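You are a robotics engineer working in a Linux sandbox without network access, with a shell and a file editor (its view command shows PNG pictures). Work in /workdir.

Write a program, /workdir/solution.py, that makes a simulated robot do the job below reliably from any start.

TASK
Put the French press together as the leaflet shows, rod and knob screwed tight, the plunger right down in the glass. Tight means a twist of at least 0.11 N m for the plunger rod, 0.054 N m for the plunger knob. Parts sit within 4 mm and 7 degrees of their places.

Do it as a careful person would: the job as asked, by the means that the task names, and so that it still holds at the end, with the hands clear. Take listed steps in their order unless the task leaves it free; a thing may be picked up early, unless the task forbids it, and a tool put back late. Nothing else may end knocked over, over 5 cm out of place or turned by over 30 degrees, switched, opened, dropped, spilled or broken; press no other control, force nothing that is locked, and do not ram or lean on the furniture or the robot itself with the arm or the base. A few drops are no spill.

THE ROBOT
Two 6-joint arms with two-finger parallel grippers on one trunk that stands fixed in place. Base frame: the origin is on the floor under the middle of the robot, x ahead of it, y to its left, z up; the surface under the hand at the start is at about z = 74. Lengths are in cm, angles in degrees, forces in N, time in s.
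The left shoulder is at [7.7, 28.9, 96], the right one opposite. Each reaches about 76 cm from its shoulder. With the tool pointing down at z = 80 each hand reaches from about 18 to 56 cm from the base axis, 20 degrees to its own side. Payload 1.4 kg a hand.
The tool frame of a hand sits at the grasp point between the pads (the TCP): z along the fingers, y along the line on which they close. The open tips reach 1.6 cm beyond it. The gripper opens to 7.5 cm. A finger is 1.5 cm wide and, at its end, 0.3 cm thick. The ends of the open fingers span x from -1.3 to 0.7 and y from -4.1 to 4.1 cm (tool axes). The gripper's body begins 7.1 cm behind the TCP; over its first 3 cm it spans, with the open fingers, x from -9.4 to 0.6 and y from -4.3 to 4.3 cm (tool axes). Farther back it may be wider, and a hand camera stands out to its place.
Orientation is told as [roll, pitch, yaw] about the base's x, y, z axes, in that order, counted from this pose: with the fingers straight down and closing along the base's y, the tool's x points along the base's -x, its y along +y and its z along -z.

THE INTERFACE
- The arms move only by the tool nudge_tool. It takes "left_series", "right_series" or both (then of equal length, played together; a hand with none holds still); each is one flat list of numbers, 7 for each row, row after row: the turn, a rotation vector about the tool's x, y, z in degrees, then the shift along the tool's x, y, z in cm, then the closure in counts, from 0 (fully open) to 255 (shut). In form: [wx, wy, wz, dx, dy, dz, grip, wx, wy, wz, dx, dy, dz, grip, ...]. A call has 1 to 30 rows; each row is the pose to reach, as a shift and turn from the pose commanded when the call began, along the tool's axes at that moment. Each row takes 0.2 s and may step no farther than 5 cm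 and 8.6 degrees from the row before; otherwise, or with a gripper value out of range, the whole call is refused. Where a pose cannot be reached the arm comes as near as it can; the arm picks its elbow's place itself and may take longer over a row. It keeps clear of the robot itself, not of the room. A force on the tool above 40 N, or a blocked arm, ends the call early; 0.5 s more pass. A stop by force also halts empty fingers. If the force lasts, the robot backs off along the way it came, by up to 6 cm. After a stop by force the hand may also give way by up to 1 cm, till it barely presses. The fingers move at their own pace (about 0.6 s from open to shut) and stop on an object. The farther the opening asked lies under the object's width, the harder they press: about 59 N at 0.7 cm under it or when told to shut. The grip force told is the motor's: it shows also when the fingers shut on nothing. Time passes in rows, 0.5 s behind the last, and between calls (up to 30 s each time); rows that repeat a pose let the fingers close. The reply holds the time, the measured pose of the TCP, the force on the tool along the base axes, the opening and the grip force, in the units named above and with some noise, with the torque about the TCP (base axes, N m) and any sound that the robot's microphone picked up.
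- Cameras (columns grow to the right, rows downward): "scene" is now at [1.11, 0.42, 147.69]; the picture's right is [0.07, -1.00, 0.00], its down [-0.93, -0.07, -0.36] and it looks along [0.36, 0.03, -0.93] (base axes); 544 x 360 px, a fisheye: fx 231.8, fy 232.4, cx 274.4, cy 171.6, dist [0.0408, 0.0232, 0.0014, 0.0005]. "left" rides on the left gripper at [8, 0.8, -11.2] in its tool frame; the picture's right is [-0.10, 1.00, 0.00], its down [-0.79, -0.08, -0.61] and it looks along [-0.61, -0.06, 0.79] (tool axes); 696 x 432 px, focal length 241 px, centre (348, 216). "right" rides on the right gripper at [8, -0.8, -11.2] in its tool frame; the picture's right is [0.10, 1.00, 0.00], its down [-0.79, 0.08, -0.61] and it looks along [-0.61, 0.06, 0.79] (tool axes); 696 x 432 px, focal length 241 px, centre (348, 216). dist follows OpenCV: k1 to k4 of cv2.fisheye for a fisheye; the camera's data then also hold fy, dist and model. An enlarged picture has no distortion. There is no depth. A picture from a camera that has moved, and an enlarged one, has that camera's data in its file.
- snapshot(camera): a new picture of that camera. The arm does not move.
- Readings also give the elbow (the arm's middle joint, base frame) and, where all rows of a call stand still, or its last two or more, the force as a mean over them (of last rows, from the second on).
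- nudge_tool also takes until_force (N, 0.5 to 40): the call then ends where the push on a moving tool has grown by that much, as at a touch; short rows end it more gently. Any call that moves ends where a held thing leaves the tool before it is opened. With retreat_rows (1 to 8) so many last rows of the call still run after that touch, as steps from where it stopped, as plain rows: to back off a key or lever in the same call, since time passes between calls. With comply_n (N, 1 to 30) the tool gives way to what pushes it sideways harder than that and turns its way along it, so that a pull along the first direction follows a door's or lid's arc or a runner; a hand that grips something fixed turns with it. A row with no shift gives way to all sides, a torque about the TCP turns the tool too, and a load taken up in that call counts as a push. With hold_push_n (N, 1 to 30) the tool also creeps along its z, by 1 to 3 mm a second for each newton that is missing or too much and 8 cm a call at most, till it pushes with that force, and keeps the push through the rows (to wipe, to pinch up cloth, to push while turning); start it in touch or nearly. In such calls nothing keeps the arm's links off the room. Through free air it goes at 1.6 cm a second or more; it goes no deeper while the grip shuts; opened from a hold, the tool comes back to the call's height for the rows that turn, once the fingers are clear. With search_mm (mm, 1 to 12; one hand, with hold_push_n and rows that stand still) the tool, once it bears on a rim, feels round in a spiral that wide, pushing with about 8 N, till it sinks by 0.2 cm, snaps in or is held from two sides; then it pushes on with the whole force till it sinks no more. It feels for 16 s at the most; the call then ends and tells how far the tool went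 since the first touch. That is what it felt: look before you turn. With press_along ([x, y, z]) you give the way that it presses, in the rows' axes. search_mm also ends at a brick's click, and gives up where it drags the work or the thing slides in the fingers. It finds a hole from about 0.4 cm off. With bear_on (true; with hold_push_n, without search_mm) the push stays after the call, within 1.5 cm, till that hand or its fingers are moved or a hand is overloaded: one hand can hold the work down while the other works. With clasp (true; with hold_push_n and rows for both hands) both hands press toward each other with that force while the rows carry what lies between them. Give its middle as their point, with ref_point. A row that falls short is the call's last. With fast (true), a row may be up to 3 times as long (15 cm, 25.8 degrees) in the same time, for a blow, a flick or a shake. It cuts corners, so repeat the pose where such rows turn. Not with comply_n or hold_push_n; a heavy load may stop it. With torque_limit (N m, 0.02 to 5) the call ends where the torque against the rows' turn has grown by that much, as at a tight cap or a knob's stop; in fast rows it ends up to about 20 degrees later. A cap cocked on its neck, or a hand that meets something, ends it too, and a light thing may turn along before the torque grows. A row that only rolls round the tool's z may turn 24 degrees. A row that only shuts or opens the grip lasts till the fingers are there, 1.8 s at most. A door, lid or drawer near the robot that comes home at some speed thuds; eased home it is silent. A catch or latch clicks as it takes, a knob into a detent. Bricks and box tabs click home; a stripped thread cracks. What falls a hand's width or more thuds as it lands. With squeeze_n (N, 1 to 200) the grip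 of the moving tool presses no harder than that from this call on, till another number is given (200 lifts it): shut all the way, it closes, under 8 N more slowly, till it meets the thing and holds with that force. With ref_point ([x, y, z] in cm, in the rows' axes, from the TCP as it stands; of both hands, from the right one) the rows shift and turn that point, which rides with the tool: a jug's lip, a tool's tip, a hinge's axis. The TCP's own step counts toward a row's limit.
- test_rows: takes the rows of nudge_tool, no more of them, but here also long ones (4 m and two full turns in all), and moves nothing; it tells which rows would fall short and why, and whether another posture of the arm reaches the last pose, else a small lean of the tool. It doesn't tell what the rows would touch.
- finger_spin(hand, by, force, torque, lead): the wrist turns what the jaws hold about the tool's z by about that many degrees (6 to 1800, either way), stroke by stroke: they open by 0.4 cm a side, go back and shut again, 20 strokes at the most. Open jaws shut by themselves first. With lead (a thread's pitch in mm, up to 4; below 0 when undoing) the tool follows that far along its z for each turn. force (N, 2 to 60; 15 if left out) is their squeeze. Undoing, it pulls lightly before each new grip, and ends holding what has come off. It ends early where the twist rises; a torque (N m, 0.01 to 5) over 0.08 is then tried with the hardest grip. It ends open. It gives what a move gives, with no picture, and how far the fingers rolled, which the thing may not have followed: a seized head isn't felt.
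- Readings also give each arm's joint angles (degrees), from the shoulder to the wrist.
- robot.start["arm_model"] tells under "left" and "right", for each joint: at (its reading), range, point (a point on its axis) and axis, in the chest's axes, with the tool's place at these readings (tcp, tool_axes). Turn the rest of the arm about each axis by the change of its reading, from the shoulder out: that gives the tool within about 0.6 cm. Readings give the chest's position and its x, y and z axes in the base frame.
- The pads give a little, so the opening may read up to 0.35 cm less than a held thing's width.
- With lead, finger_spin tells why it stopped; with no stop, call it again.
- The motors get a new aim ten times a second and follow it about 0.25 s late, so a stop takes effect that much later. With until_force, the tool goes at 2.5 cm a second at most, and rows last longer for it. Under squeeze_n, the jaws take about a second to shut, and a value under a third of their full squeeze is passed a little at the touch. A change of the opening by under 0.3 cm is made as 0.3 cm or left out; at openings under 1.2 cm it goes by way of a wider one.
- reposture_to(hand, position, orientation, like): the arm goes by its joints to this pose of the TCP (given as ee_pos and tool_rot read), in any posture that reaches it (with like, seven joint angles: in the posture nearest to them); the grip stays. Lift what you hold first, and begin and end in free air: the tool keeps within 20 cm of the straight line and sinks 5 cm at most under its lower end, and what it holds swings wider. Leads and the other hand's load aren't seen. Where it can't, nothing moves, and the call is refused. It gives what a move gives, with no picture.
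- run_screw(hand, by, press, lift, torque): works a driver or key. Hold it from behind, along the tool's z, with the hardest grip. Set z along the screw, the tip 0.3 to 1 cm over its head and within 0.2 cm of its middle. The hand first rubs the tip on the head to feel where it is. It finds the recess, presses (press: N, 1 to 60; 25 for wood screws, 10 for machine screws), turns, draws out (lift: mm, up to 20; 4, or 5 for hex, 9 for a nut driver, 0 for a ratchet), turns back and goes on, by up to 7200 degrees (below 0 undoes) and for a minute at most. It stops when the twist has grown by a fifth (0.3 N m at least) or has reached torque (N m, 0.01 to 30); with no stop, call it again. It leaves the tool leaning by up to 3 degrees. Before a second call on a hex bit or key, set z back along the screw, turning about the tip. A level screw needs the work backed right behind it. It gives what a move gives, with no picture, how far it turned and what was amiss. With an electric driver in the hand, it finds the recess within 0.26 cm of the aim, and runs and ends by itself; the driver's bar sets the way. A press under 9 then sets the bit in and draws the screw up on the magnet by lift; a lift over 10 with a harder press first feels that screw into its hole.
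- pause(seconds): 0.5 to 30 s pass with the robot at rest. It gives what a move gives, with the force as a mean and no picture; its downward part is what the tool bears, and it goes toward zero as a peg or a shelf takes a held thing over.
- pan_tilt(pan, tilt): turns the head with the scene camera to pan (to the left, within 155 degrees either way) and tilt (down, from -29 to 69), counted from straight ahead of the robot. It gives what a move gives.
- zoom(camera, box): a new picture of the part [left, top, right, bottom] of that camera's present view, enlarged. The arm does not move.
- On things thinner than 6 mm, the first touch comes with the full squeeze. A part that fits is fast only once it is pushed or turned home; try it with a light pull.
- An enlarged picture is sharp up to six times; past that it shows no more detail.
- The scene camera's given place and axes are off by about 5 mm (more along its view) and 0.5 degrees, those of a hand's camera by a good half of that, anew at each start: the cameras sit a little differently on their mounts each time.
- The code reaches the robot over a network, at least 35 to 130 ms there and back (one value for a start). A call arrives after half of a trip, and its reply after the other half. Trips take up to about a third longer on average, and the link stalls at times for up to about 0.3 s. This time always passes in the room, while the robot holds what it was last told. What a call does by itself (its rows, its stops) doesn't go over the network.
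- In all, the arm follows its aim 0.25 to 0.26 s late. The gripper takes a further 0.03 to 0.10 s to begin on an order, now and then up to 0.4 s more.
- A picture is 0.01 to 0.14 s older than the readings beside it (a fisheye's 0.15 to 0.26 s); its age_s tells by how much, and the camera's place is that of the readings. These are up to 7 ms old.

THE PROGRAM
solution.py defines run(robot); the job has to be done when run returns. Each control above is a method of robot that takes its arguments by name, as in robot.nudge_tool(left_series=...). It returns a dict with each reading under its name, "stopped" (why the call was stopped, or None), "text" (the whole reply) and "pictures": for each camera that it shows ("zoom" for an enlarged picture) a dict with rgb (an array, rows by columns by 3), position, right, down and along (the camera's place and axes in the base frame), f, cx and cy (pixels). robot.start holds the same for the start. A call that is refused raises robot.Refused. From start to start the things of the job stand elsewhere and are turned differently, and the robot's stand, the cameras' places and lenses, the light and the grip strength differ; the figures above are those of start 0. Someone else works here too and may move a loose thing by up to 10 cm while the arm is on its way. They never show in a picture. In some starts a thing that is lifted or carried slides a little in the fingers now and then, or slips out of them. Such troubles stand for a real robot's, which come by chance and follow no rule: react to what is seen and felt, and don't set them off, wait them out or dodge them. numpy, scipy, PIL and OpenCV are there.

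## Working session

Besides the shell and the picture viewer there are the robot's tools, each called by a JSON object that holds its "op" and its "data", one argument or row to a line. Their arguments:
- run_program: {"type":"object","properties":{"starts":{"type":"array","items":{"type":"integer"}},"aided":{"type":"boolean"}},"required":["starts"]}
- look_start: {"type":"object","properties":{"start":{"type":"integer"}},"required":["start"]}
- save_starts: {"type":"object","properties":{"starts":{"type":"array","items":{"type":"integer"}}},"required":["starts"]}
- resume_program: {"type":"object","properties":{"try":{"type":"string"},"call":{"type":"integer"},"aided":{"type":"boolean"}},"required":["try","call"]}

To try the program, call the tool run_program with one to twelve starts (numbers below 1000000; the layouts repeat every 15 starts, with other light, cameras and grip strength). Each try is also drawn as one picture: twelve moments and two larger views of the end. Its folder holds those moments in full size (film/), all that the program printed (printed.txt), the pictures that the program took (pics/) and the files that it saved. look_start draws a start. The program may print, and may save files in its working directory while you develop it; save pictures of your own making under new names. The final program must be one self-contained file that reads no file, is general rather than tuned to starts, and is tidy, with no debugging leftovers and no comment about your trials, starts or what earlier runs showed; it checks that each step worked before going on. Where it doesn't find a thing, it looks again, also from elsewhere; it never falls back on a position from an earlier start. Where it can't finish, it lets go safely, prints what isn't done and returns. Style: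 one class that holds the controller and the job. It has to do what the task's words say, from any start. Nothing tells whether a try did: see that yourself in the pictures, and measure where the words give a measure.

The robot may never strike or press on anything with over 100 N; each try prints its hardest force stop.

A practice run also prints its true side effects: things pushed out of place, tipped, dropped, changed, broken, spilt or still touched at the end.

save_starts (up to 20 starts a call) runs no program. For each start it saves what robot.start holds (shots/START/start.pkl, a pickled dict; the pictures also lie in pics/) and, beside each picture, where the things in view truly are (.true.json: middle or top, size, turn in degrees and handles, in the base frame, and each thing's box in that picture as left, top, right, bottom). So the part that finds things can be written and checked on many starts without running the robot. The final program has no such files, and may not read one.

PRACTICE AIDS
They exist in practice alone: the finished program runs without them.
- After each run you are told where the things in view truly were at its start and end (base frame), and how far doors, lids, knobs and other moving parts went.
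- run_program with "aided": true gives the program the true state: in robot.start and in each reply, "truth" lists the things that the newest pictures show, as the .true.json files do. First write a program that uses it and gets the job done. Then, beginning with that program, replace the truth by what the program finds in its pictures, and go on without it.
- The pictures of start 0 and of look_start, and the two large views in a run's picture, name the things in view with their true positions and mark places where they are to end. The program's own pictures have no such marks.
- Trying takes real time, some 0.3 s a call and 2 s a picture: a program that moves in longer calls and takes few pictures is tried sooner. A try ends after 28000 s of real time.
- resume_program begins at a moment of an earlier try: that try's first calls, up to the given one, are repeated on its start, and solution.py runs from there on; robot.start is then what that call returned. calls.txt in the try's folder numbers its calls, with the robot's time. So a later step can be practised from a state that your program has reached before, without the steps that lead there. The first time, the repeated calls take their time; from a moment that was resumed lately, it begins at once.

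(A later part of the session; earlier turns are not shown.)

```bash
cd /workdir; cat src/c_mot.py
```

```text
    # ---- Looking

    def zoom(self, camera, centre, half_size, limits):
        half = np.minimum(half_size, np.array(limits) / 2)
        centre = np.clip(centre, half, limits - half)
        box = [int(v) for v in np.r_[centre - half, centre + half]]
        return self.robot.zoom(camera=camera, box=box)['pictures']['zoom']

    def scene_zoom(self, point, half_size):
        return self.zoom('scene', fisheye_pixel(self.view, point), half_size, self.view['rgb'].shape[1::-1])

    def scene_picture(self, point, half_size=45):
        data = self.scene_zoom(point, half_size)
        self.scene.rest = camera_pose(data)
        return self.picture(self.scene, data)

    def hand_picture(self, arm, point=None, extent=None):
        """The hand camera's whole view, or the part of it within extent of a point."""
        if point is None:
            return self.picture(arm.camera, self.robot.snapshot(camera=arm.name)['pictures'][arm.name])
        lens = arm.view
        size = np.array(lens['rgb'].shape[1::-1])
        x, y, z = carry(inverse(self.pose(arm.camera)), point[None])[0]
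        centre = np.array([lens['cx'], lens['cy']]) + lens['f'] * np.array([x, y]) / z
        half = max(lens['f'] * extent / z, size[1] / 8) * size / size[1]
        return self.picture(arm.camera, self.zoom(arm.name, centre, half, size))

    def watch(self, arm, point):
        """Turn a parked hand so that its camera sees the point past its fingers; tells whether it can."""
        position, heading = PARKED[arm.name]
        turns = grid(heading + np.arange(-90, 121, 10), [0, 15, 30, 45])
        goals = np.array([self.pose(arm), *tool_pose(position, *turns.T)])
        x, y, z = carry(inverse(goals @ arm.camera.rest), point[None])[:, 0].T
        across, down = abs(x) / np.maximum(z, .1), y / np.maximum(z, .1)
        good = (across < 1.1) & (abs(down) < .62) & ((across > .75) | (down < -.3))
        good &= self.clearance(arm, goals, arm.opening)[0] > 3
        best = np.argmin(np.where(good, distance(goals[0], goals), np.inf))
        if best:
            self.travel(arm, goals[best])
        return good.any()

    def views(self, point, extent, busy=None):
        """Pictures of a point from the idle hands, the head and, last, the busy hand."""
        idle = [arm for arm in self.arms if arm is not busy and self.watch(arm, point)]
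        pics = [self.hand_picture(arm, point, 2 * extent) for arm in idle] + [self.scene_picture(point)]
        return pics + [self.hand_picture(busy, point, extent)] if busy else pics

    def best_scores(self, pics, parts, moved=None):
        """Update the state from all the pictures; returns each part's best score, nan if it never shows."""
        scores = [self.observe(pic, parts, moved) for pic in pics]
        return {part.name: np.fmax.reduce([score[part.name] for score in scores]) for part in parts}

    def survey(self):
        """With the arms out of the way, find every loose part that is not where it was."""
        self.park_both()
        pic = self.overhead([self.scene_zoom((x, y * spread, TABLE), 56)
                             for x, spread in ((31, .9), (60, 1.15)) for y in (20, -5, -31)])
        if self.known():
            scores = self.observe(pic, self.standing())
            for part in self.standing():
                if part.parent is None and np.nanmax([0, *(scores[p.name] for p in self.group(part))]) <= CLEAR_SIGHT:
                    part.found = False
        for part in sorted(self.parts.values(), key=lambda part: -part.radius - np.linalg.norm(part.colour)):
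            if part.parent is None and not part.found:
                self.find(pic, part, WORKSPACE)
        if self.frame.found:
            self.find_handle(pic)
        if self.room is None:
            self.map_room(pic)

    def find_handle(self, pic):
        angles = np.arange(0, 360, 4)
        T = self.eye(pic) @ self.pose(self.frame) @ turn(2, angles)
        colours = np.array([tint(pic, project(pic, carry(T, HANDLE + [0, y, 0]))[0]) for y in (0, -1.5, 1.5)])
        unlike = np.linalg.norm(colours - self.knob.colour, axis=-1).clip(0, .6)
        for part in self.known():
            if self.root(part) is not self.frame and not part.clear:
                back = inverse(self.eye(pic) @ self.pose(part))
                points, eye = carry(back @ T, HANDLE).reshape(-1, 3), back[:3, 3]
                covered = hidden(part, points + 20 * unit(points - eye), eye, .3)
                unlike[:, covered.reshape(len(angles), -1)] = .4
        unlike = unlike.mean(-1)
        self.handle = angles[np.argmin(unlike[0] - .35 * (unlike[1] + unlike[2]))]

    def map_room(self, pic):
        """Tell the bare table from the board, the wall and other things on it, on a 1 cm grid."""
        eye, skipped = self.eye(pic), cv2.dilate(pic.mask, np.ones((11 * PER_CM, 11 * PER_CM)))
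        for part in self.known():
            points = np.vstack([circle(part.radius + 1, z) for z in (0, part.height + .3)])
            if part is self.frame:
                points = np.vstack([points] + [carry(turn(2, self.handle + a), 1.15 * HANDLE) for a in (-10, 10)])
            uv = project(pic, carry(eye @ self.pose(part), points))[0]
            cv2.fillConvexPoly(skipped, cv2.convexHull(uv.astype(np.int32)), 1)
        cells = grid(np.arange(FAR + 1), np.arange(-60, 61), [TABLE]).reshape(FAR + 1, -1, 3)
        uv = project(pic, carry(eye, cells))[0]
        inside = (uv > 0).all(-1) & (uv < np.array(skipped.shape[::-1]) - 1).all(-1)
        inside[inside] = skipped[uv[inside][:, 1].astype(int), uv[inside][:, 0].astype(int)] == 0
        colour = ndimage.median_filter(tint(pic)[::2, ::2, :2], (3, 3, 1))
        colour = colour[tuple(np.clip(uv[..., 1 - i] / 2, 0, colour.shape[i] - 1).astype(int) for i in (0, 1))]
        off = colour - np.median(colour[30:70, 25:70][inside[30:70, 25:70]], 0)
        kinds = np.select([np.linalg.norm(off, axis=-1) < .08, off[..., 0] - off[..., 1] > .4], [0, 1], 2)
        wall = np.percentile(cells[inside & (kinds == 0)][:, 1], 99.7)
        kinds = kinds[tuple(ndimage.distance_transform_edt(~inside, return_distances=False, return_indices=True))]
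        bare = ndimage.binary_closing(np.pad(kinds == 0, 2, 'edge'), np.ones((2, 2)))[2:-2, 2:-2]
        top = np.maximum.accumulate(ndimage.binary_opening(bare, np.ones((1, 5))), 0)
        front = np.median(top.argmax(0)[20:70])
        on_board = [self.place(part) for part in self.known() if part.foot > TABLE]
        near = np.linalg.norm((cells[:, :, None] - np.reshape(on_board, (-1, 3)))[..., :2], axis=-1).min(-1, initial=99) < 11
        board = ndimage.binary_dilation(ndimage.binary_opening(near & (kinds == 1) & (cells[..., 0] > front), np.ones((3, 3))), np.ones((3, 3)))
        clutter = ~bare & ~board & (cells[..., 0] > front + 2) & (cells[..., 1] < wall - 1)
        clutter = ndimage.binary_fill_holes(ndimage.binary_opening(clutter, np.ones((2, 2))))
        labels = ndimage.label(clutter)[0]
        backed = clutter & np.isin(labels, labels[-1])
        heights = np.where(backed, np.minimum(4.7 * ndimage.distance_transform_edt(backed), 30), 7 * clutter)
        self.room = Record(
            wall=wall, floor=np.where(board, BOARD, TABLE),
            free=ndimage.distance_transform_edt(bare & ~board & (cells[..., 0] > front) & (cells[..., 1] < wall)),
            gaps=ndimage.distance_transform_edt(np.arange(60) >= heights[..., None]) - .5,
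            posts=[(x, y, (BOARD + 76.6) / 2, 1.5, .9, 0) for x, y, _ in on_board])

    # ---- Keeping clear

    def cylinders(self, part):
        """The part as upright cylinders: middle, radius, half height and rounding."""
        T, solids = self.pose(part), []
        slim = [z for r, z in part.outline if r < .45 * part.radius and z > 0 and part is not self.frame]
        steps = [0] + slim[:1] + [part.height]
        for low, high in zip(steps, steps[1:]):
            radius = max([r for r, z in part.outline if low < z <= high] + [.3])
            solids.append((*(T @ [0, 0, (low + high) / 2, 1])[:3], radius, (high - low) / 2, 0))
        return solids

    def handle_cylinders(self):
        T = self.pose(self.frame) @ turn(2, self.handle)
        return [(*(T @ [r, 0, 4.6, 1])[:3], 1, 4.2, 0) for r in (4.5, 6.1, 7.7) if self.frame.found]

    def limits(self, arm):
        """The range of the joint readings; it binds both them and the true angles."""
        zeros = self.x[arm.zeros]
        return JOINT_MIN - np.minimum(zeros, 0), JOINT_MAX - np.maximum(zeros, 0)

    def postures(self, arm, tools):
        """Roughly the joint readings for tool poses, and how far each is from its limit; -9 out of reach."""
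        q = backward(arm.side, inverse(self.seat_error(arm, self.x)) @ tools) - self.x[arm.zeros]
        low, high = self.limits(arm)
        return np.nan_to_num(q), np.nan_to_num(np.minimum(q - low, high - q), nan=-9)

    def clearance(self, arm, tools, opening, ignore=(), laden=True, margin=2.5):
        """For tool poses: the room left around the arm and its load, and under them (-9 out of reach).

        Of the things to ignore, parts count as absent and the other arm as parked.
        """
        q, spare = self.postures(arm, tools)
        ok = spare.min(-1) > margin
        around, under = np.full((2, len(tools)), -9.)
        if not ok.any():
            return around, under
        centres, radii = self.balls(arm, q[ok], tools[ok], opening)
        sizes = np.c_[0 * radii, 0 * radii, radii]
        handle = self.handle_cylinders()
        if laden and arm.held is not None:
            solids = [solid for part in self.group(arm.held) for solid in self.cylinders(part)]
            solids = np.array(solids + handle * (arm.held is self.frame))
            centres = np.concatenate([centres, carry(tools[ok] @ inverse(self.pose(arm)), solids[:, :3])], 1)
            sizes, ignore = np.vstack([sizes, solids[:, 3:]]), [*ignore, *self.group(arm.held)]
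        x, y, z = centres.astype(np.float32).transpose(2, 0, 1)
        wide, high, rounding = sizes.astype(np.float32).T
        other = self.other(arm)
        ignored = {thing.name for thing in ignore}
        things = [TRUNK] + [solid for part in self.known() if part.name not in ignored for solid in self.cylinders(part)]
        hand = tool_pose(*PARKED[other.name]) if other.name in ignored else self.pose(other)
        middles, reaches = self.balls(other, np.nan_to_num(backward(other.side, hand[None])), hand[None], OPEN)
        things += [(*middle, 0, 0, r + .5) for middle, r in zip(middles[0], reaches) if r > 1.5]
        things += [(*hand[:3, 3], 0, 0, 4.5)] + handle * (arm.held is not self.frame)
        gaps = np.full(x.shape, 20, np.float32)
        floor = TABLE
        if self.room is not None:
            things += self.room.posts
            gaps = ndimage.map_coordinates(self.room.gaps, [x, y + 60, z - TABLE], order=1, mode='nearest')
            gaps = np.minimum(gaps, self.room.wall - y) - wide
            floor = ndimage.map_coordinates(self.room.floor, [x, y + 60], order=0, mode='nearest')
        for cx, cy, cz, radius, half, round_ in np.array(things, np.float32):
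            level = np.maximum(np.sqrt((x - cx) ** 2 + (y - cy) ** 2) - wide - radius, 0)
            gaps = np.minimum(gaps, np.sqrt(level ** 2 + np.maximum(abs(z - cz) - high - half, 0) ** 2) - round_)
        gaps = np.minimum(gaps, np.hypot(np.maximum(x - wide - DECK[0], 0), np.maximum(z - high - DECK[1], 0)) + 1)
        around[ok] = np.minimum((gaps - rounding).min(1), body_gap(arm.side, q[ok], opening))
        under[ok] = (z - high - rounding - (rounding > .9) - floor).min(1)
        return around, under

    def route(self, arm, goal):
        """Waypoints to the goal that keep well clear of everything."""
        start = self.pose(arm)
        q, spare = self.postures(arm, np.array([start, goal]))
        margin = np.clip(spare.min() - .5, -8, 2.5)

        def room(tools):
            return np.minimum(*self.clearance(arm, tools, arm.opening, margin=margin))

        least = min(1.8, room(np.array([start, goal])).min() - .3)
        for count, scatter in ((0, 0), (26, 9), (60, 15), (90, 22), (140, 12)):
            ends = [lifted(T, h) for T in (start, goal) for h in (4, 9, 15, 21)] if count else []
            shares = self.random.random(3 * count + 1)
            extra = between(start, goal, shares)
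            for T, heading in zip(extra, heading_of(forward(arm.side, q[0] + np.outer(shares, q[1] - q[0]))[0])):
                if arm.held is None:
                    T[:] = T @ turn(1, self.random.uniform(-10, 30))
                T[:3, :3] = turn(2, self.random.normal(heading - heading_of(T), 2 * scatter))[:3, :3] @ T[:3, :3]
                T[:3, 3] += self.random.normal([-3, 0, 6], scatter)
            nodes = np.array([*ends, *extra])
            nodes = np.array([start, goal, *nodes[room(nodes) > least + .7][:count]])
            pairs = [(i, j) for j in range(len(nodes)) for i in range(j)]
            lengths = distance(nodes[[i for i, _ in pairs]], nodes[[j for _, j in pairs]])
            near = np.argsort(lengths)[:8 * count + 1]
            ways = [between(*nodes[list(pairs[k])], np.linspace(0, 1, int(lengths[k] / 2) + 3)) for k in near]
            gaps = np.split(room(np.vstack(ways)), np.cumsum([len(way) for way in ways])[:-1])
            if not count and gaps[0].min() > min(5, max(gaps[0][[0, -1]].min() - .3, 0)) and (
                    lengths[0] < 12 or gaps[0].min() > 4):
                return [goal]
            costs = np.zeros((len(nodes), len(nodes)))
            for k, gap in zip(near, gaps):
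                if gap.min() > max(least, -3):
                    costs[pairs[k]] = 3 + lengths[k] * (1 + .06 * np.mean(np.maximum(7 - gap, 0) ** 2))
            before = dijkstra(costs, directed=False, indices=1, return_predecessors=True)[1]
            if count and before[0] >= 0:
                path = [before[0]]
                while path[-1] != 1:
                    path.append(before[path[-1]])
                return list(nodes[path])
        raise Trouble('there is no clear way for the %s hand' % arm.name)

    # ---- Moving

    def aim(self, arm, tools):
        """The joint angles that truly put the tool at these poses."""
        q = backward(arm.side, inverse(self.seat_error(arm, self.x)) @ tools)
        if np.isnan(q).any():
            raise Trouble('the %s arm is too short' % arm.name)
        return q - self.joint_error(arm, q - self.x[arm.zeros], self.x)

    def take_over(self, arm):
        """Make the commanded pose known by ordering the arm to where it is."""
        q = np.clip(arm.q, JOINT_MIN + .5, JOINT_MAX - .5)
        T = forward(arm.side, q)[0]
        angles = Rotation.from_matrix((T @ TOOL_DOWN)[:3, :3]).as_euler('xyz', degrees=True)
        reply = self.robot.reposture_to(hand=arm.name, position=T[:3, 3].tolist(), orientation=angles.tolist(),
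                                        like=np.insert(q, 2, 0).tolist())
        self.read_joints(arm, reply)
        arm.command = q
        arm.way = arm.bias = arm.lead = np.zeros(6)

    def play(self, arm, moves, **options):
        """Send rows to the arm; tells whether a torque limit ended them. Any other stop is a Trouble."""
        rows = np.c_[moves, np.full(len(moves), arm.closure)].round(4)
        options = {name: value for name, value in options.items() if value is not None}
        reply = self.robot.nudge_tool(**{arm.name + '_series': rows.ravel().tolist()}, **options)
        self.read_joints(arm, reply)
        if reply['stopped'] or 'out of reach' in reply['text']:
            arm.command, arm.way, arm.slack = None, np.zeros(6), np.zeros(6)
            if 'torque grew' not in (reply['stopped'] or ''):
                raise Trouble('the %s arm was stopped (%s)' % (arm.name, reply['stopped'] or 'out of reach'))
        return bool(reply['stopped'])

    def send(self, arm, commands, push=0, torque_limit=None):
        """Play commanded joint angles, pressing down with the force push (one or for each of them)."""
        weight = sum(part.weight for part in self.group(arm.held)) if arm.held else 0
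        leads = (np.reshape(push, (-1, 1)) - weight) * strain(arm.side, commands + self.x[arm.zeros])
        commands, arm.lead = np.vstack([arm.command, np.clip(commands + leads, *self.limits(arm))]), leads[-1]
        poses = forward(arm.side, commands)[0]
        knots = np.cumsum(np.r_[0, 1 + distance(poses[:-1], poses[1:]) // LONGEST_ROW])
        commands = np.array([np.interp(np.arange(1, knots[-1] + 1), knots, angles) for angles in commands.T]).T
        for first in range(0, len(commands), 30):
            chunk = commands[first:first + 30]
            moves = screw(inverse(forward(arm.side, arm.command)[0]) @ forward(arm.side, chunk)[0])
            if self.play(arm, moves, torque_limit=torque_limit):
                return True
            arm.command = chunk[-1]
        return False

    def follow(self, arm, path, touching=False, **options):
        """Lead the joints along a path, each command ahead by the joint's friction and backlash."""
        if arm.command is None:
            self.take_over(arm)
        start = reached = turned = arm.q + arm.slack
        commands, moved = [], np.zeros(6, bool)
        for q in path:
            active = abs(q - reached) > .03
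            way = np.where(active, np.sign(q - reached), arm.way)
            turned = np.where(way != arm.way, reached, turned)
            arm.way, reached, moved = way, np.where(active, q, reached), moved | active
            commands.append(np.where(moved, reached + arm.bias + way * (FRICTION_LAG + BACKLASH), arm.command - arm.lead))
        self.doubt(arm.zeros, DRIFT * np.sqrt(abs(np.array(path) - start).max() / 30 + .02))
        stopped = self.send(arm, np.array(commands + commands[-1:]), **options)
        arm.slack = np.clip(turned - arm.q, -BACKLASH, BACKLASH)
        if not touching:
            self.learn_sag(arm, .2)
        return stopped

    def learn_sag(self, arm, share):
        """Take a share of the joints' unexpected lag into the commands; all of it if it is large."""
        lag = arm.command - arm.lead - arm.q - arm.way * FRICTION_LAG - arm.bias
        arm.bias = np.clip(arm.bias + lag - (1 - share) * np.clip(lag, -FRICTION_LAG, FRICTION_LAG), -3, 3)

    def jiggle(self, arm, tools, push=(0, 0)):
        """Pass these poses with a slight shake that fades at the last, which undoes the joints' friction."""
        if arm.command is None:
            self.take_over(arm)
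        strength = np.r_[np.full(len(tools) - 1, 1.2), np.linspace(1.6, .4, 8), 0]
        path = self.aim(arm, tools)[np.minimum(np.arange(len(strength)), len(tools) - 1)]
        shake = np.outer(strength * (-1) ** np.arange(len(strength)), FRICTION_LAG * [1, 1, -1, 1, 1, 1])
        arm.way = arm.slack = np.zeros(6)
        self.doubt(arm.zeros, .2 * DRIFT + .3 * BACKLASH)
        self.send(arm, path + arm.bias + shake, np.interp(range(len(path)), [-1, len(tools) + 2], push))

    def move(self, arm, *goals, speed=16, touching=False):
        """Move the tool along straight lines, easing in and out of each."""
        start, tools = self.pose(arm), []
        for goal in goals:
            n = int(distance(start, goal) * np.pi / 2 / min(.2 * speed, 2.1)) + 2
            tools.extend(between(start, goal, .5 - .5 * np.cos(np.pi * np.arange(1, n + 1) / n)))
            start = goal
        self.follow(arm, self.aim(arm, np.array(tools)), touching)

    def travel(self, arm, goal):
        arm.way_back = None
        self.move(arm, *self.route(arm, goal))

    def park(self, arm):
        """Take the hand out of the way and out of sight, as far as its load allows."""
        goal = tool_pose(*PARKED[arm.name])
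        if arm.held is not None:
            hold = inverse(self.pose(arm.held)) @ self.pose(arm)
            hold[:3, 3] = 0
            steps = grid([0, 4, 8, 14, 20], [0, -5, -10, -15], [0, 4, 8], [-40, -20, 0, 20])
            goals = shift(goal[:3, 3] + steps[:, :3]) @ turn(2, PARKED[arm.name][1] + steps[:, 3]) @ hold
            room = np.minimum(*self.clearance(arm, goals, arm.opening))
            goal = goals[np.argmax(np.minimum(room, 4) - abs(steps) @ [.1, .05, .05, .01])]
        if distance(self.pose(arm), goal) > 4:
            self.travel(arm, goal) if self.room else self.move(arm, goal)

    def park_both(self):
        for arm in self.arms:
            self.park(arm)

    def settle(self, arm, goal, tolerance=.1):
        """Bring the tool exactly to a pose in free air."""
        if distance(self.pose(arm), goal) > 1.2:
            self.move(arm, goal, speed=6)
        for _ in range(4):
            self.jiggle(arm, between(self.pose(arm), goal, [.5, 1]))
            self.learn_sag(arm, .6)
            points = np.array([self.place(arm), self.place(arm.held or arm)])
            miss = carry(goal @ inverse(self.pose(arm)), points) - points
            if np.linalg.norm(miss * [1, 1, .6], axis=1).max() < tolerance:
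                break

    def grip(self, arm, opening, force=None):
        arm.closure = int(round(255 * np.clip(1 - opening / OPEN, 0, 1)))
        self.play(arm, np.zeros((2, 6)), squeeze_n=force)

    def calibrate(self, arm):
        """Learn the errors of the arm and its camera from a few views of the parts."""
        for position, heading, lean in CALIBRATION_VIEWS:
            goal = tool_pose(np.multiply(position, [1, arm.side, 1]), heading * arm.side, lean)
            self.move(arm, goal)
            pic = self.hand_picture(arm)
            self.observe(pic, [arm.fingers])
            self.observe(pic, self.known())
        self.park(arm)

    def missing(self):
        return [part for part in self.parts.values() if part.parent is None and not part.found]

    def search(self):
        """Look for the missing parts with the hands' cameras."""
        for arm in self.arms:
            for (x, y), heading, lean in SEARCH_VIEWS:
                goal = tool_pose([x, y * arm.side, 99], heading * arm.side, lean)
                if self.missing() and arm.held is None and self.clearance(arm, goal[None], OPEN)[0][0] > 2:
                    self.travel(arm, goal)
                    pic = self.hand_picture(arm)
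                    self.observe(pic, self.standing())
                    for part in self.missing():
                        if self.find(pic, part, WORKSPACE):
                            closer = self.hand_picture(arm, self.place(part) + [0, 0, part.height / 2], 12)
                            part.found = self.observe(closer, [part])[part.name] > CLEAR_SIGHT
                        if part.found and part is self.frame:
                            self.find_handle(pic)
            self.park(arm)
```

```bash
cd /workdir; sed -n 1,330p src/d_job.py
```

```text
    # ---- Handling parts

    def hold(self, part, lean):
        """The tool's pose in the frame of a part that it grips with this lean."""
        tips, depth, _ = part.grip
        height = tips + (1.6 - depth) * np.cos(np.radians(lean)) + .4 * np.sin(np.radians(lean))
        return tool_pose([0, 0, height], 0, lean) @ shift([.05, 0, -depth])

    def gape(self, part):
        return min(part.grip[2] + 1.8, OPEN)

    def way_out(self, part, hold):
        """Poses from a hold to where the open fingers are clear of the part, in the part's frame."""
        way = [0, 0, max(part.height - part.grip[0] + 1.5, 3)]
        if hold[2, 2] > -.62:
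            way = [0, 0, 1.5] - (part.radius + 2.5) * unit(hold[:3, 2] * [1, 1, 0])
        return shift(np.outer([0, .5, 1], way)) @ hold

    def spot(self, position, beside=(), rises=(0, 3)):
        """A site: the hand has to bring a foot to these rises over the position, close to the parts beside."""
        return Record(position=position, rises=rises, beside=list(beside), base=None, dip=0)

    def site(self, base, lowest, dip=0):
        """The site over a base, down to a height over its foot."""
        top = self.place(base) + [0, 0, base.height]
        return Record(position=top, rises=(lowest - base.height, 2.5), beside=self.group(self.root(base)), base=base, dip=dip)

    def ratings(self, arm, part, hold, site, spins=SPINS):
        """How good each turn of a hold about the site is for the work there; -inf if it won't do."""
        holds = np.array([*lifted(self.way_out(part, hold), site.rises[0]), lifted(hold, site.rises[-1]),
                          lifted(turn(1, site.dip) @ hold, site.rises[-1])][:4 + bool(site.dip)])
        tools = shift(site.position) @ turn(2, spins) @ holds[:, None]
        ignore = site.beside + self.group(self.root(part)) + self.arms
        around, under = self.clearance(arm, tools.reshape(-1, 4, 4), self.gape(part), ignore, laden=False)
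        room = np.where(under > -.1, around, -9).reshape(len(holds), -1).min(0)
        q, spare = self.postures(arm, tools)
        cramp = np.maximum(12 - spare, 0).sum(-1).max(0)
        cramp += .5 * np.maximum(55 - q[..., 2], 0).max(0)
        merit = np.minimum(room, 3) + np.minimum(room, 1.3) - .12 * cramp - .006 * abs(q[0, :, 5])
        return np.where(room > .5, merit, -np.inf)

    def choose_grip(self, part, leans, site):
        """The best arm and hold to take the part with and bring it to the site, and their merit."""
        best = Record(merit=-np.inf)
        for arm in self.arms:
            for lean in leans:
                hold = self.hold(part, lean)
                merits = self.ratings(arm, part, hold, self.spot(self.place(part)))
                merit = merits.max() - .07 * abs(lean - leans[0])
                if merit + BEST_RATING > best.merit:
                    merit += self.ratings(arm, part, shift(self.offset(part, self.root(part))) @ hold, site).max()
                    if merit > best.merit:
                        best = Record(merit=merit, arm=arm, hold=turn(2, SPINS[merits.argmax()]) @ hold)
        return best

    def look(self, arm, part):
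        """Update all from the hand's camera, and insist on the part being about where it should."""
        pic = self.hand_picture(arm)
        score = self.observe(pic, self.standing(), part)[part.name]
        if not score > CLEAR_SIGHT:
            pics = [self.scene_picture(self.place(part)), pic]
            score = np.fmax(score, self.best_scores(pics, self.standing(), part)[part.name])
        if score <= SEEN + .05:
            raise Trouble('the %s is not where it was' % part.name)

    def approach(self, arm, part, hold):
        """Bring the open fingers nearly to a hold on the part."""
        for other in self.arms:
            if other is not arm:
                self.park(other)
        _, near, clear = self.way_out(part, hold)
        self.grip(arm, self.gape(part))
        self.travel(arm, shift(self.place(part)) @ clear)
        arm.way_back = self.pose(arm)
        self.look(arm, part)
        self.settle(arm, shift(self.place(part)) @ clear, .3)
        self.move(arm, shift(self.place(part)) @ near, speed=6)

    def close_on(self, arm, part, hold, force):
        self.look(arm, part)
        self.settle(arm, shift(self.place(part)) @ hold)
        self.grip(arm, 0, force)
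        if abs(arm.opening - part.grip[2]) > .45:
            raise Trouble('the fingers did not close on the %s' % part.name)

    def pick(self, arm, part, hold, force):
        """Take the part, and with it all that it is joined to, and lift it."""
        self.approach(arm, part, hold)
        self.close_on(arm, part, hold, force)
        tool, root = self.pose(arm), self.root(part)
        height = tool[2, 3] - self.place(root)[2]
        heading = heading_of(tool)
        T = inverse(tool) @ shift(self.place(root)) @ turn(2, heading)
        T[1, 3] -= (T @ [0, 0, height, 1])[1]
        self.hang(root, arm, T, [.7, 1, 0, .12, .04, .08], height)
        if root is self.frame:
            self.handle -= heading
        arm.held, arm.gripped = root, part
        foot = self.place(root)[2]
        for _ in range(3):
            arm.way_back = lifted(self.pose(arm), foot + 3 - self.place(root)[2])
            self.move(arm, arm.way_back, speed=6)
            self.see_load(arm)
            if self.place(root)[2] > foot + 2:
                break

    def take(self, part, leans, site, force=30):
        """Get the part into a hand that can bring it to the site; returns that arm."""
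        for arm in self.arms:
            if arm.held is self.root(part):
                hold = inverse(self.pose(arm.held)) @ self.pose(arm)
                if self.ratings(arm, arm.gripped, hold, site).max() > -np.inf:
                    return arm
        self.empty_hands()
        if not self.root(part).found:
            raise Trouble('the %s is nowhere to be seen' % part.name)
        grip = self.choose_grip(part, leans, site)
        if grip.merit == -np.inf:
            self.stage(self.root(part), lambda: self.choose_grip(part, leans, site).merit)
            grip = self.choose_grip(part, leans, site)
        if grip.merit == -np.inf:
            raise Trouble('the %s is out of reach' % part.name)
        self.pick(grip.arm, part, grip.hold, force)
        return grip.arm

    def release(self, arm, part):
        self.grip(arm, self.gape(part))
        arm.held = None

    def withdraw(self, arm, part):
        """Take the open fingers off the part."""
        self.move(arm, self.way_out(part, self.pose(arm))[-1], speed=8)
        arm.way_back = None

    def carry_to(self, arm, site, spin=None):
        """Bring the load upright over the site."""
        hold = inverse(self.pose(arm.held)) @ self.pose(arm)
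        if spin is None:
            merits = self.ratings(arm, arm.gripped, hold, site)
            if merits.max() == -np.inf:
                raise Trouble('the %s cannot be brought to its place' % arm.held.name)
            spin = SPINS[merits.argmax()]
        self.travel(arm, shift(site.position) @ turn(2, spin) @ lifted(hold, site.rises[-1]))
        arm.way_back = self.pose(arm)
        self.see_load(arm)

    def aligned(self, arm, target, level=True):
        """The tool pose that puts the load's foot on the target's origin and, if asked, its axis."""
        now = self.pose(arm.held)
        turning = swing(now[:3, 2], target[:3, 2]) if level else np.eye(4)
        return shift(target[:3, 3]) @ turning @ shift(-now[:3, 3]) @ self.pose(arm)

    def see_load(self, arm):
        """Look at the standing parts and at how the load sits in the fingers."""
        pic = self.hand_picture(arm)
        self.observe(pic, self.standing())
        self.doubt(arm.held.slot, [.3, .6, 0, .05, .01, .05])
        if not self.load_shows(arm, [pic]) and not self.load_shows(arm, self.views(self.place(arm.held), 8, arm)):
            raise Trouble('the %s has slipped' % arm.held.name)

    def load_shows(self, arm, pics):
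        return np.nanmax([0, *self.best_scores(pics, self.group(arm.held)).values()]) > CLEAR_SIGHT

    def put_down(self, arm, position):
        part, gripped = arm.held, arm.gripped
        self.carry_to(arm, self.spot(position))
        self.move(arm, self.aligned(arm, shift(position + [0, 0, .6])), speed=6)
        self.jiggle(arm, between(self.pose(arm), self.aligned(arm, shift(position - [0, 0, .15]), False), [.3, .6, 1]))
        T = self.pose(part)
        self.release(arm, gripped)
        self.stand(part, np.r_[T[:2, 3], position[2]], .3)
        part.foot = position[2]
        if part is self.frame:
            self.handle += heading_of(T)
        self.withdraw(arm, gripped)
        self.look(arm, gripped)

    def free_spots(self, part, count):
        """Places on the table with room for the part, well apart, the roomiest and handiest first."""
        places = grid(np.arange(22, 60.), np.arange(-40, 31.), [TABLE])
        edge = self.room.free[places[:, 0].astype(int), places[:, 1].astype(int) + 60]
        solids = [solid for other in self.standing() if self.root(other) is not part for solid in self.cylinders(other)]
        x, y, z, radius, half, _ = np.array(solids + self.handle_cylinders() * (part is not self.frame) + [TRUNK]).T
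        gaps = np.hypot(places[:, :1] - x, places[:, 1:2] - y) - radius
        low = np.minimum(edge, gaps.min(1)) - part.radius - 5 * (part is self.frame)
        tall = gaps[:, z + half > TABLE + 6].min(1)
        score = np.minimum(low, 5) + .5 * np.minimum(tall, 14) - .15 * np.linalg.norm(places[:, :2] - [34, -4], axis=1)
        score[low < 1.2] = -np.inf
        spots = []
        while len(spots) < count and score.max() > -np.inf:
            spots.append(places[score.argmax()])
            score[np.linalg.norm(places - spots[-1], axis=1) < 5] = -np.inf
        return spots

    def empty_hands(self):
        for arm in self.arms:
            if arm.held is not None:
                hold = inverse(self.pose(arm.held)) @ self.pose(arm)
                self.put_down(arm, max(self.free_spots(arm.held, 25), key=lambda spot: self.ratings(
                    arm, arm.gripped, hold, self.spot(spot)).max()))

    def stage(self, root, merit):
        """Move a standing part with its riders to the free place where merit() is best."""
        part = self.knob if self.root(self.knob) is root is self.cross else root
        leans = LEANS + SIDE_LEANS if root is self.glass or root is self.frame else LEANS
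        rest, place, now, choices = root.rest, self.place(root), merit(), []
        for spot in self.free_spots(root, 25):
            root.rest = shift(spot - place) @ rest
            choices.append((merit() - .03 * len(choices), spot))
        root.rest = rest
        for best, spot in sorted(choices, key=lambda choice: -choice[0]):
            if best <= now + .5:
                return
            grip = self.choose_grip(part, leans, self.spot(spot))
            if grip.merit > -np.inf:
                self.pick(grip.arm, part, grip.hold, 30 if part is root else 200)
                return self.put_down(grip.arm, spot)

    # ---- Fitting parts

    def over(self, arm, base, height, level=True, dip=0):
        """The tool pose that holds the load's foot at a height over the base's, its far edge dipped."""
        target = self.pose(base) @ shift([0, 0, height])
        target[:3, :3] = motion(np.r_[dip * self.pose(arm)[:3, 1], 0, 0, 0])[:3, :3] @ target[:3, :3]
        return self.aligned(arm, target, level)

    def offset(self, part, base):
        return (inverse(self.pose(base)) @ self.pose(part))[:3, 3]

    def line_up(self, arm, base, dip):
        """Hold the load just over the tip or rim of the base."""
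        for gap in 1.5, .6, .6, .6:
            self.settle(arm, self.over(arm, base, base.height + gap + .05 * dip, dip=dip))
            self.doubt(arm.held.slot, [.1, .3, 0, .02, .01, .02])
            self.doubt(arm.zeros, DRIFT)
            scores = self.best_scores(self.views(self.place(arm.held), 5, arm), self.known(), base)
            for root in self.root(base), arm.held:
                if np.fmax.reduce([scores[part.name] for part in self.group(root)]) <= SEEN:
                    raise Trouble('the %s is not where it was' % root.name)
            if gap < 1 and np.linalg.norm(self.offset(arm.held, base)[:2]) < .2:
                return

    def lower(self, arm, base, height, aside):
        """Bring the load straight down to a height over the base's foot; aside is back and across the hand."""
        start = self.pose(arm)
        goal = self.over(arm, base, height, False)
        goal[:2, 3] += np.array([[-start[1, 1], start[0, 1]], [start[0, 1], start[1, 1]]]) @ aside
        above = lifted(goal, start[2, 3] - goal[2, 3])
        steps = 6 + int(2 * abs(start[2, 3] - goal[2, 3]))
        self.jiggle(arm, between(above, goal, np.linspace(-2, steps, steps + 3).clip(0) / steps))
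        return self.offset(arm.held, base)[2]

    def enter(self, arm, site):
        """Get the load started on the base's peg or in its mouth, trying around the place if need be.

        A wide load goes in with its far edge dipped, which centres it, and is then set upright.
        """
        base, dip = site.base, site.dip
        rim = base.height - arm.held.recess - .05 * dip
        for tries in SEARCH:
            self.line_up(arm, base, dip)
            for aside in tries:
                z = self.lower(arm, base, rim - .9, np.add(aside, (.025 * dip, 0)))
                if z < rim - .4:
                    if dip:
                        self.jiggle(arm, between(self.pose(arm), self.over(arm, base, z - .5), np.arange(1, 9) / 8))
                    return
                clear = self.over(arm, base, rim + .6 + .1 * dip, dip > 0, dip)
                self.jiggle(arm, between(self.pose(arm), clear, [.3, .6, 1]))
            self.doubt(self.root(base).slot, [0, 0, 0, .1, .1, 0])
            self.doubt(arm.held.slot, np.array([.05, .2, 0, 0, 0, 0]) * dip)
        raise Trouble('the %s does not go onto the %s' % (arm.held.name, base.name))

    def sink(self, arm, depth):
        """Lower the load in short stretches, until it has gone that far or is held up."""
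        start = self.pose(arm)
        for drop in np.linspace(0, depth, int(depth / 1.5) + 2)[1:]:
            goal = lifted(start, -drop)
            self.jiggle(arm, between(self.pose(arm), goal, np.arange(1, 5) / 4))
            if self.place(arm)[2] > goal[2, 3] + .7:
                self.jiggle(arm, lifted(start, self.place(arm)[2] - start[2, 3])[None])
                return

    def mount(self, part, base, height, sigma=(0, 0, 0, 0, 0, 0)):
        self.hang(part, base, shift([0, 0, height]), sigma)
        self.doubt(self.root(base).slot, [0, 0, 0, .15, .15, 0])

    def fitted(self, part, base):
        """Whether the part was put on the base and shows there; if it has gone, it is looked for."""
        if part.parent is not base:
            return False
        point = self.place(part) + [0, 0, part.height / 2]
        if self.best_scores(self.views(point, 6), self.standing(), part)[part.name] <= SEEN:
            part.parent, part.found = None, False
            self.survey()
            self.search()
        return part.parent is base

    def slip_on(self, part, base, height):
        """Slip a part over the stud or the rod; height is that of its place over the base's foot."""
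        if self.fitted(part, base):
            return
        lowest = max(height + .45, base.height - part.grip[0] - 6.8)
        arm = self.take(part, LEANS, self.site(base, lowest))
        self.carry_to(arm, self.site(base, lowest))
        self.enter(arm, self.site(base, lowest))
        self.sink(arm, max(self.offset(part, base)[2] - lowest, 0))
        tips = self.offset(part, base)[2] + part.grip[0]
        self.release(arm, part)
        self.mount(part, base, height, [0, 0, 0, 0, 0, .5 * (base is self.rod)])
        self.move(arm, lifted(self.pose(arm), base.height - tips + 2), speed=8)
        arm.way_back = None
        self.look(arm, part)

    def stroke_range(self, arm, part, hold, site):
        """The longest run of clockwise turns that a hold can make about a site."""
        spins = -np.arange(0, 720, 7.5)
        free = self.ratings(arm, part, hold, site, spins) > 1
        q = self.postures(arm, shift(site.position) @ turn(2, spins) @ hold)[0]
        free[1:] &= abs(np.diff(q, axis=0)).max(1) < 15
        labels, count = ndimage.label(free)
        return spins[labels == np.bincount(labels[free]).argmax()][:28] if count else spins[:0]

    def around(self, arm, axis, degrees):
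        """Joint angles that turn the tool about an upright through the point axis."""
        spins = np.linspace(0, degrees, max(int(abs(degrees) / 7), 10) + 2)[1:]
        return self.aim(arm, shift(axis) @ turn(2, spins) @ shift(-axis) @ self.pose(arm))

    def stroke(self, arm, part, degrees, press, torque=None):
```

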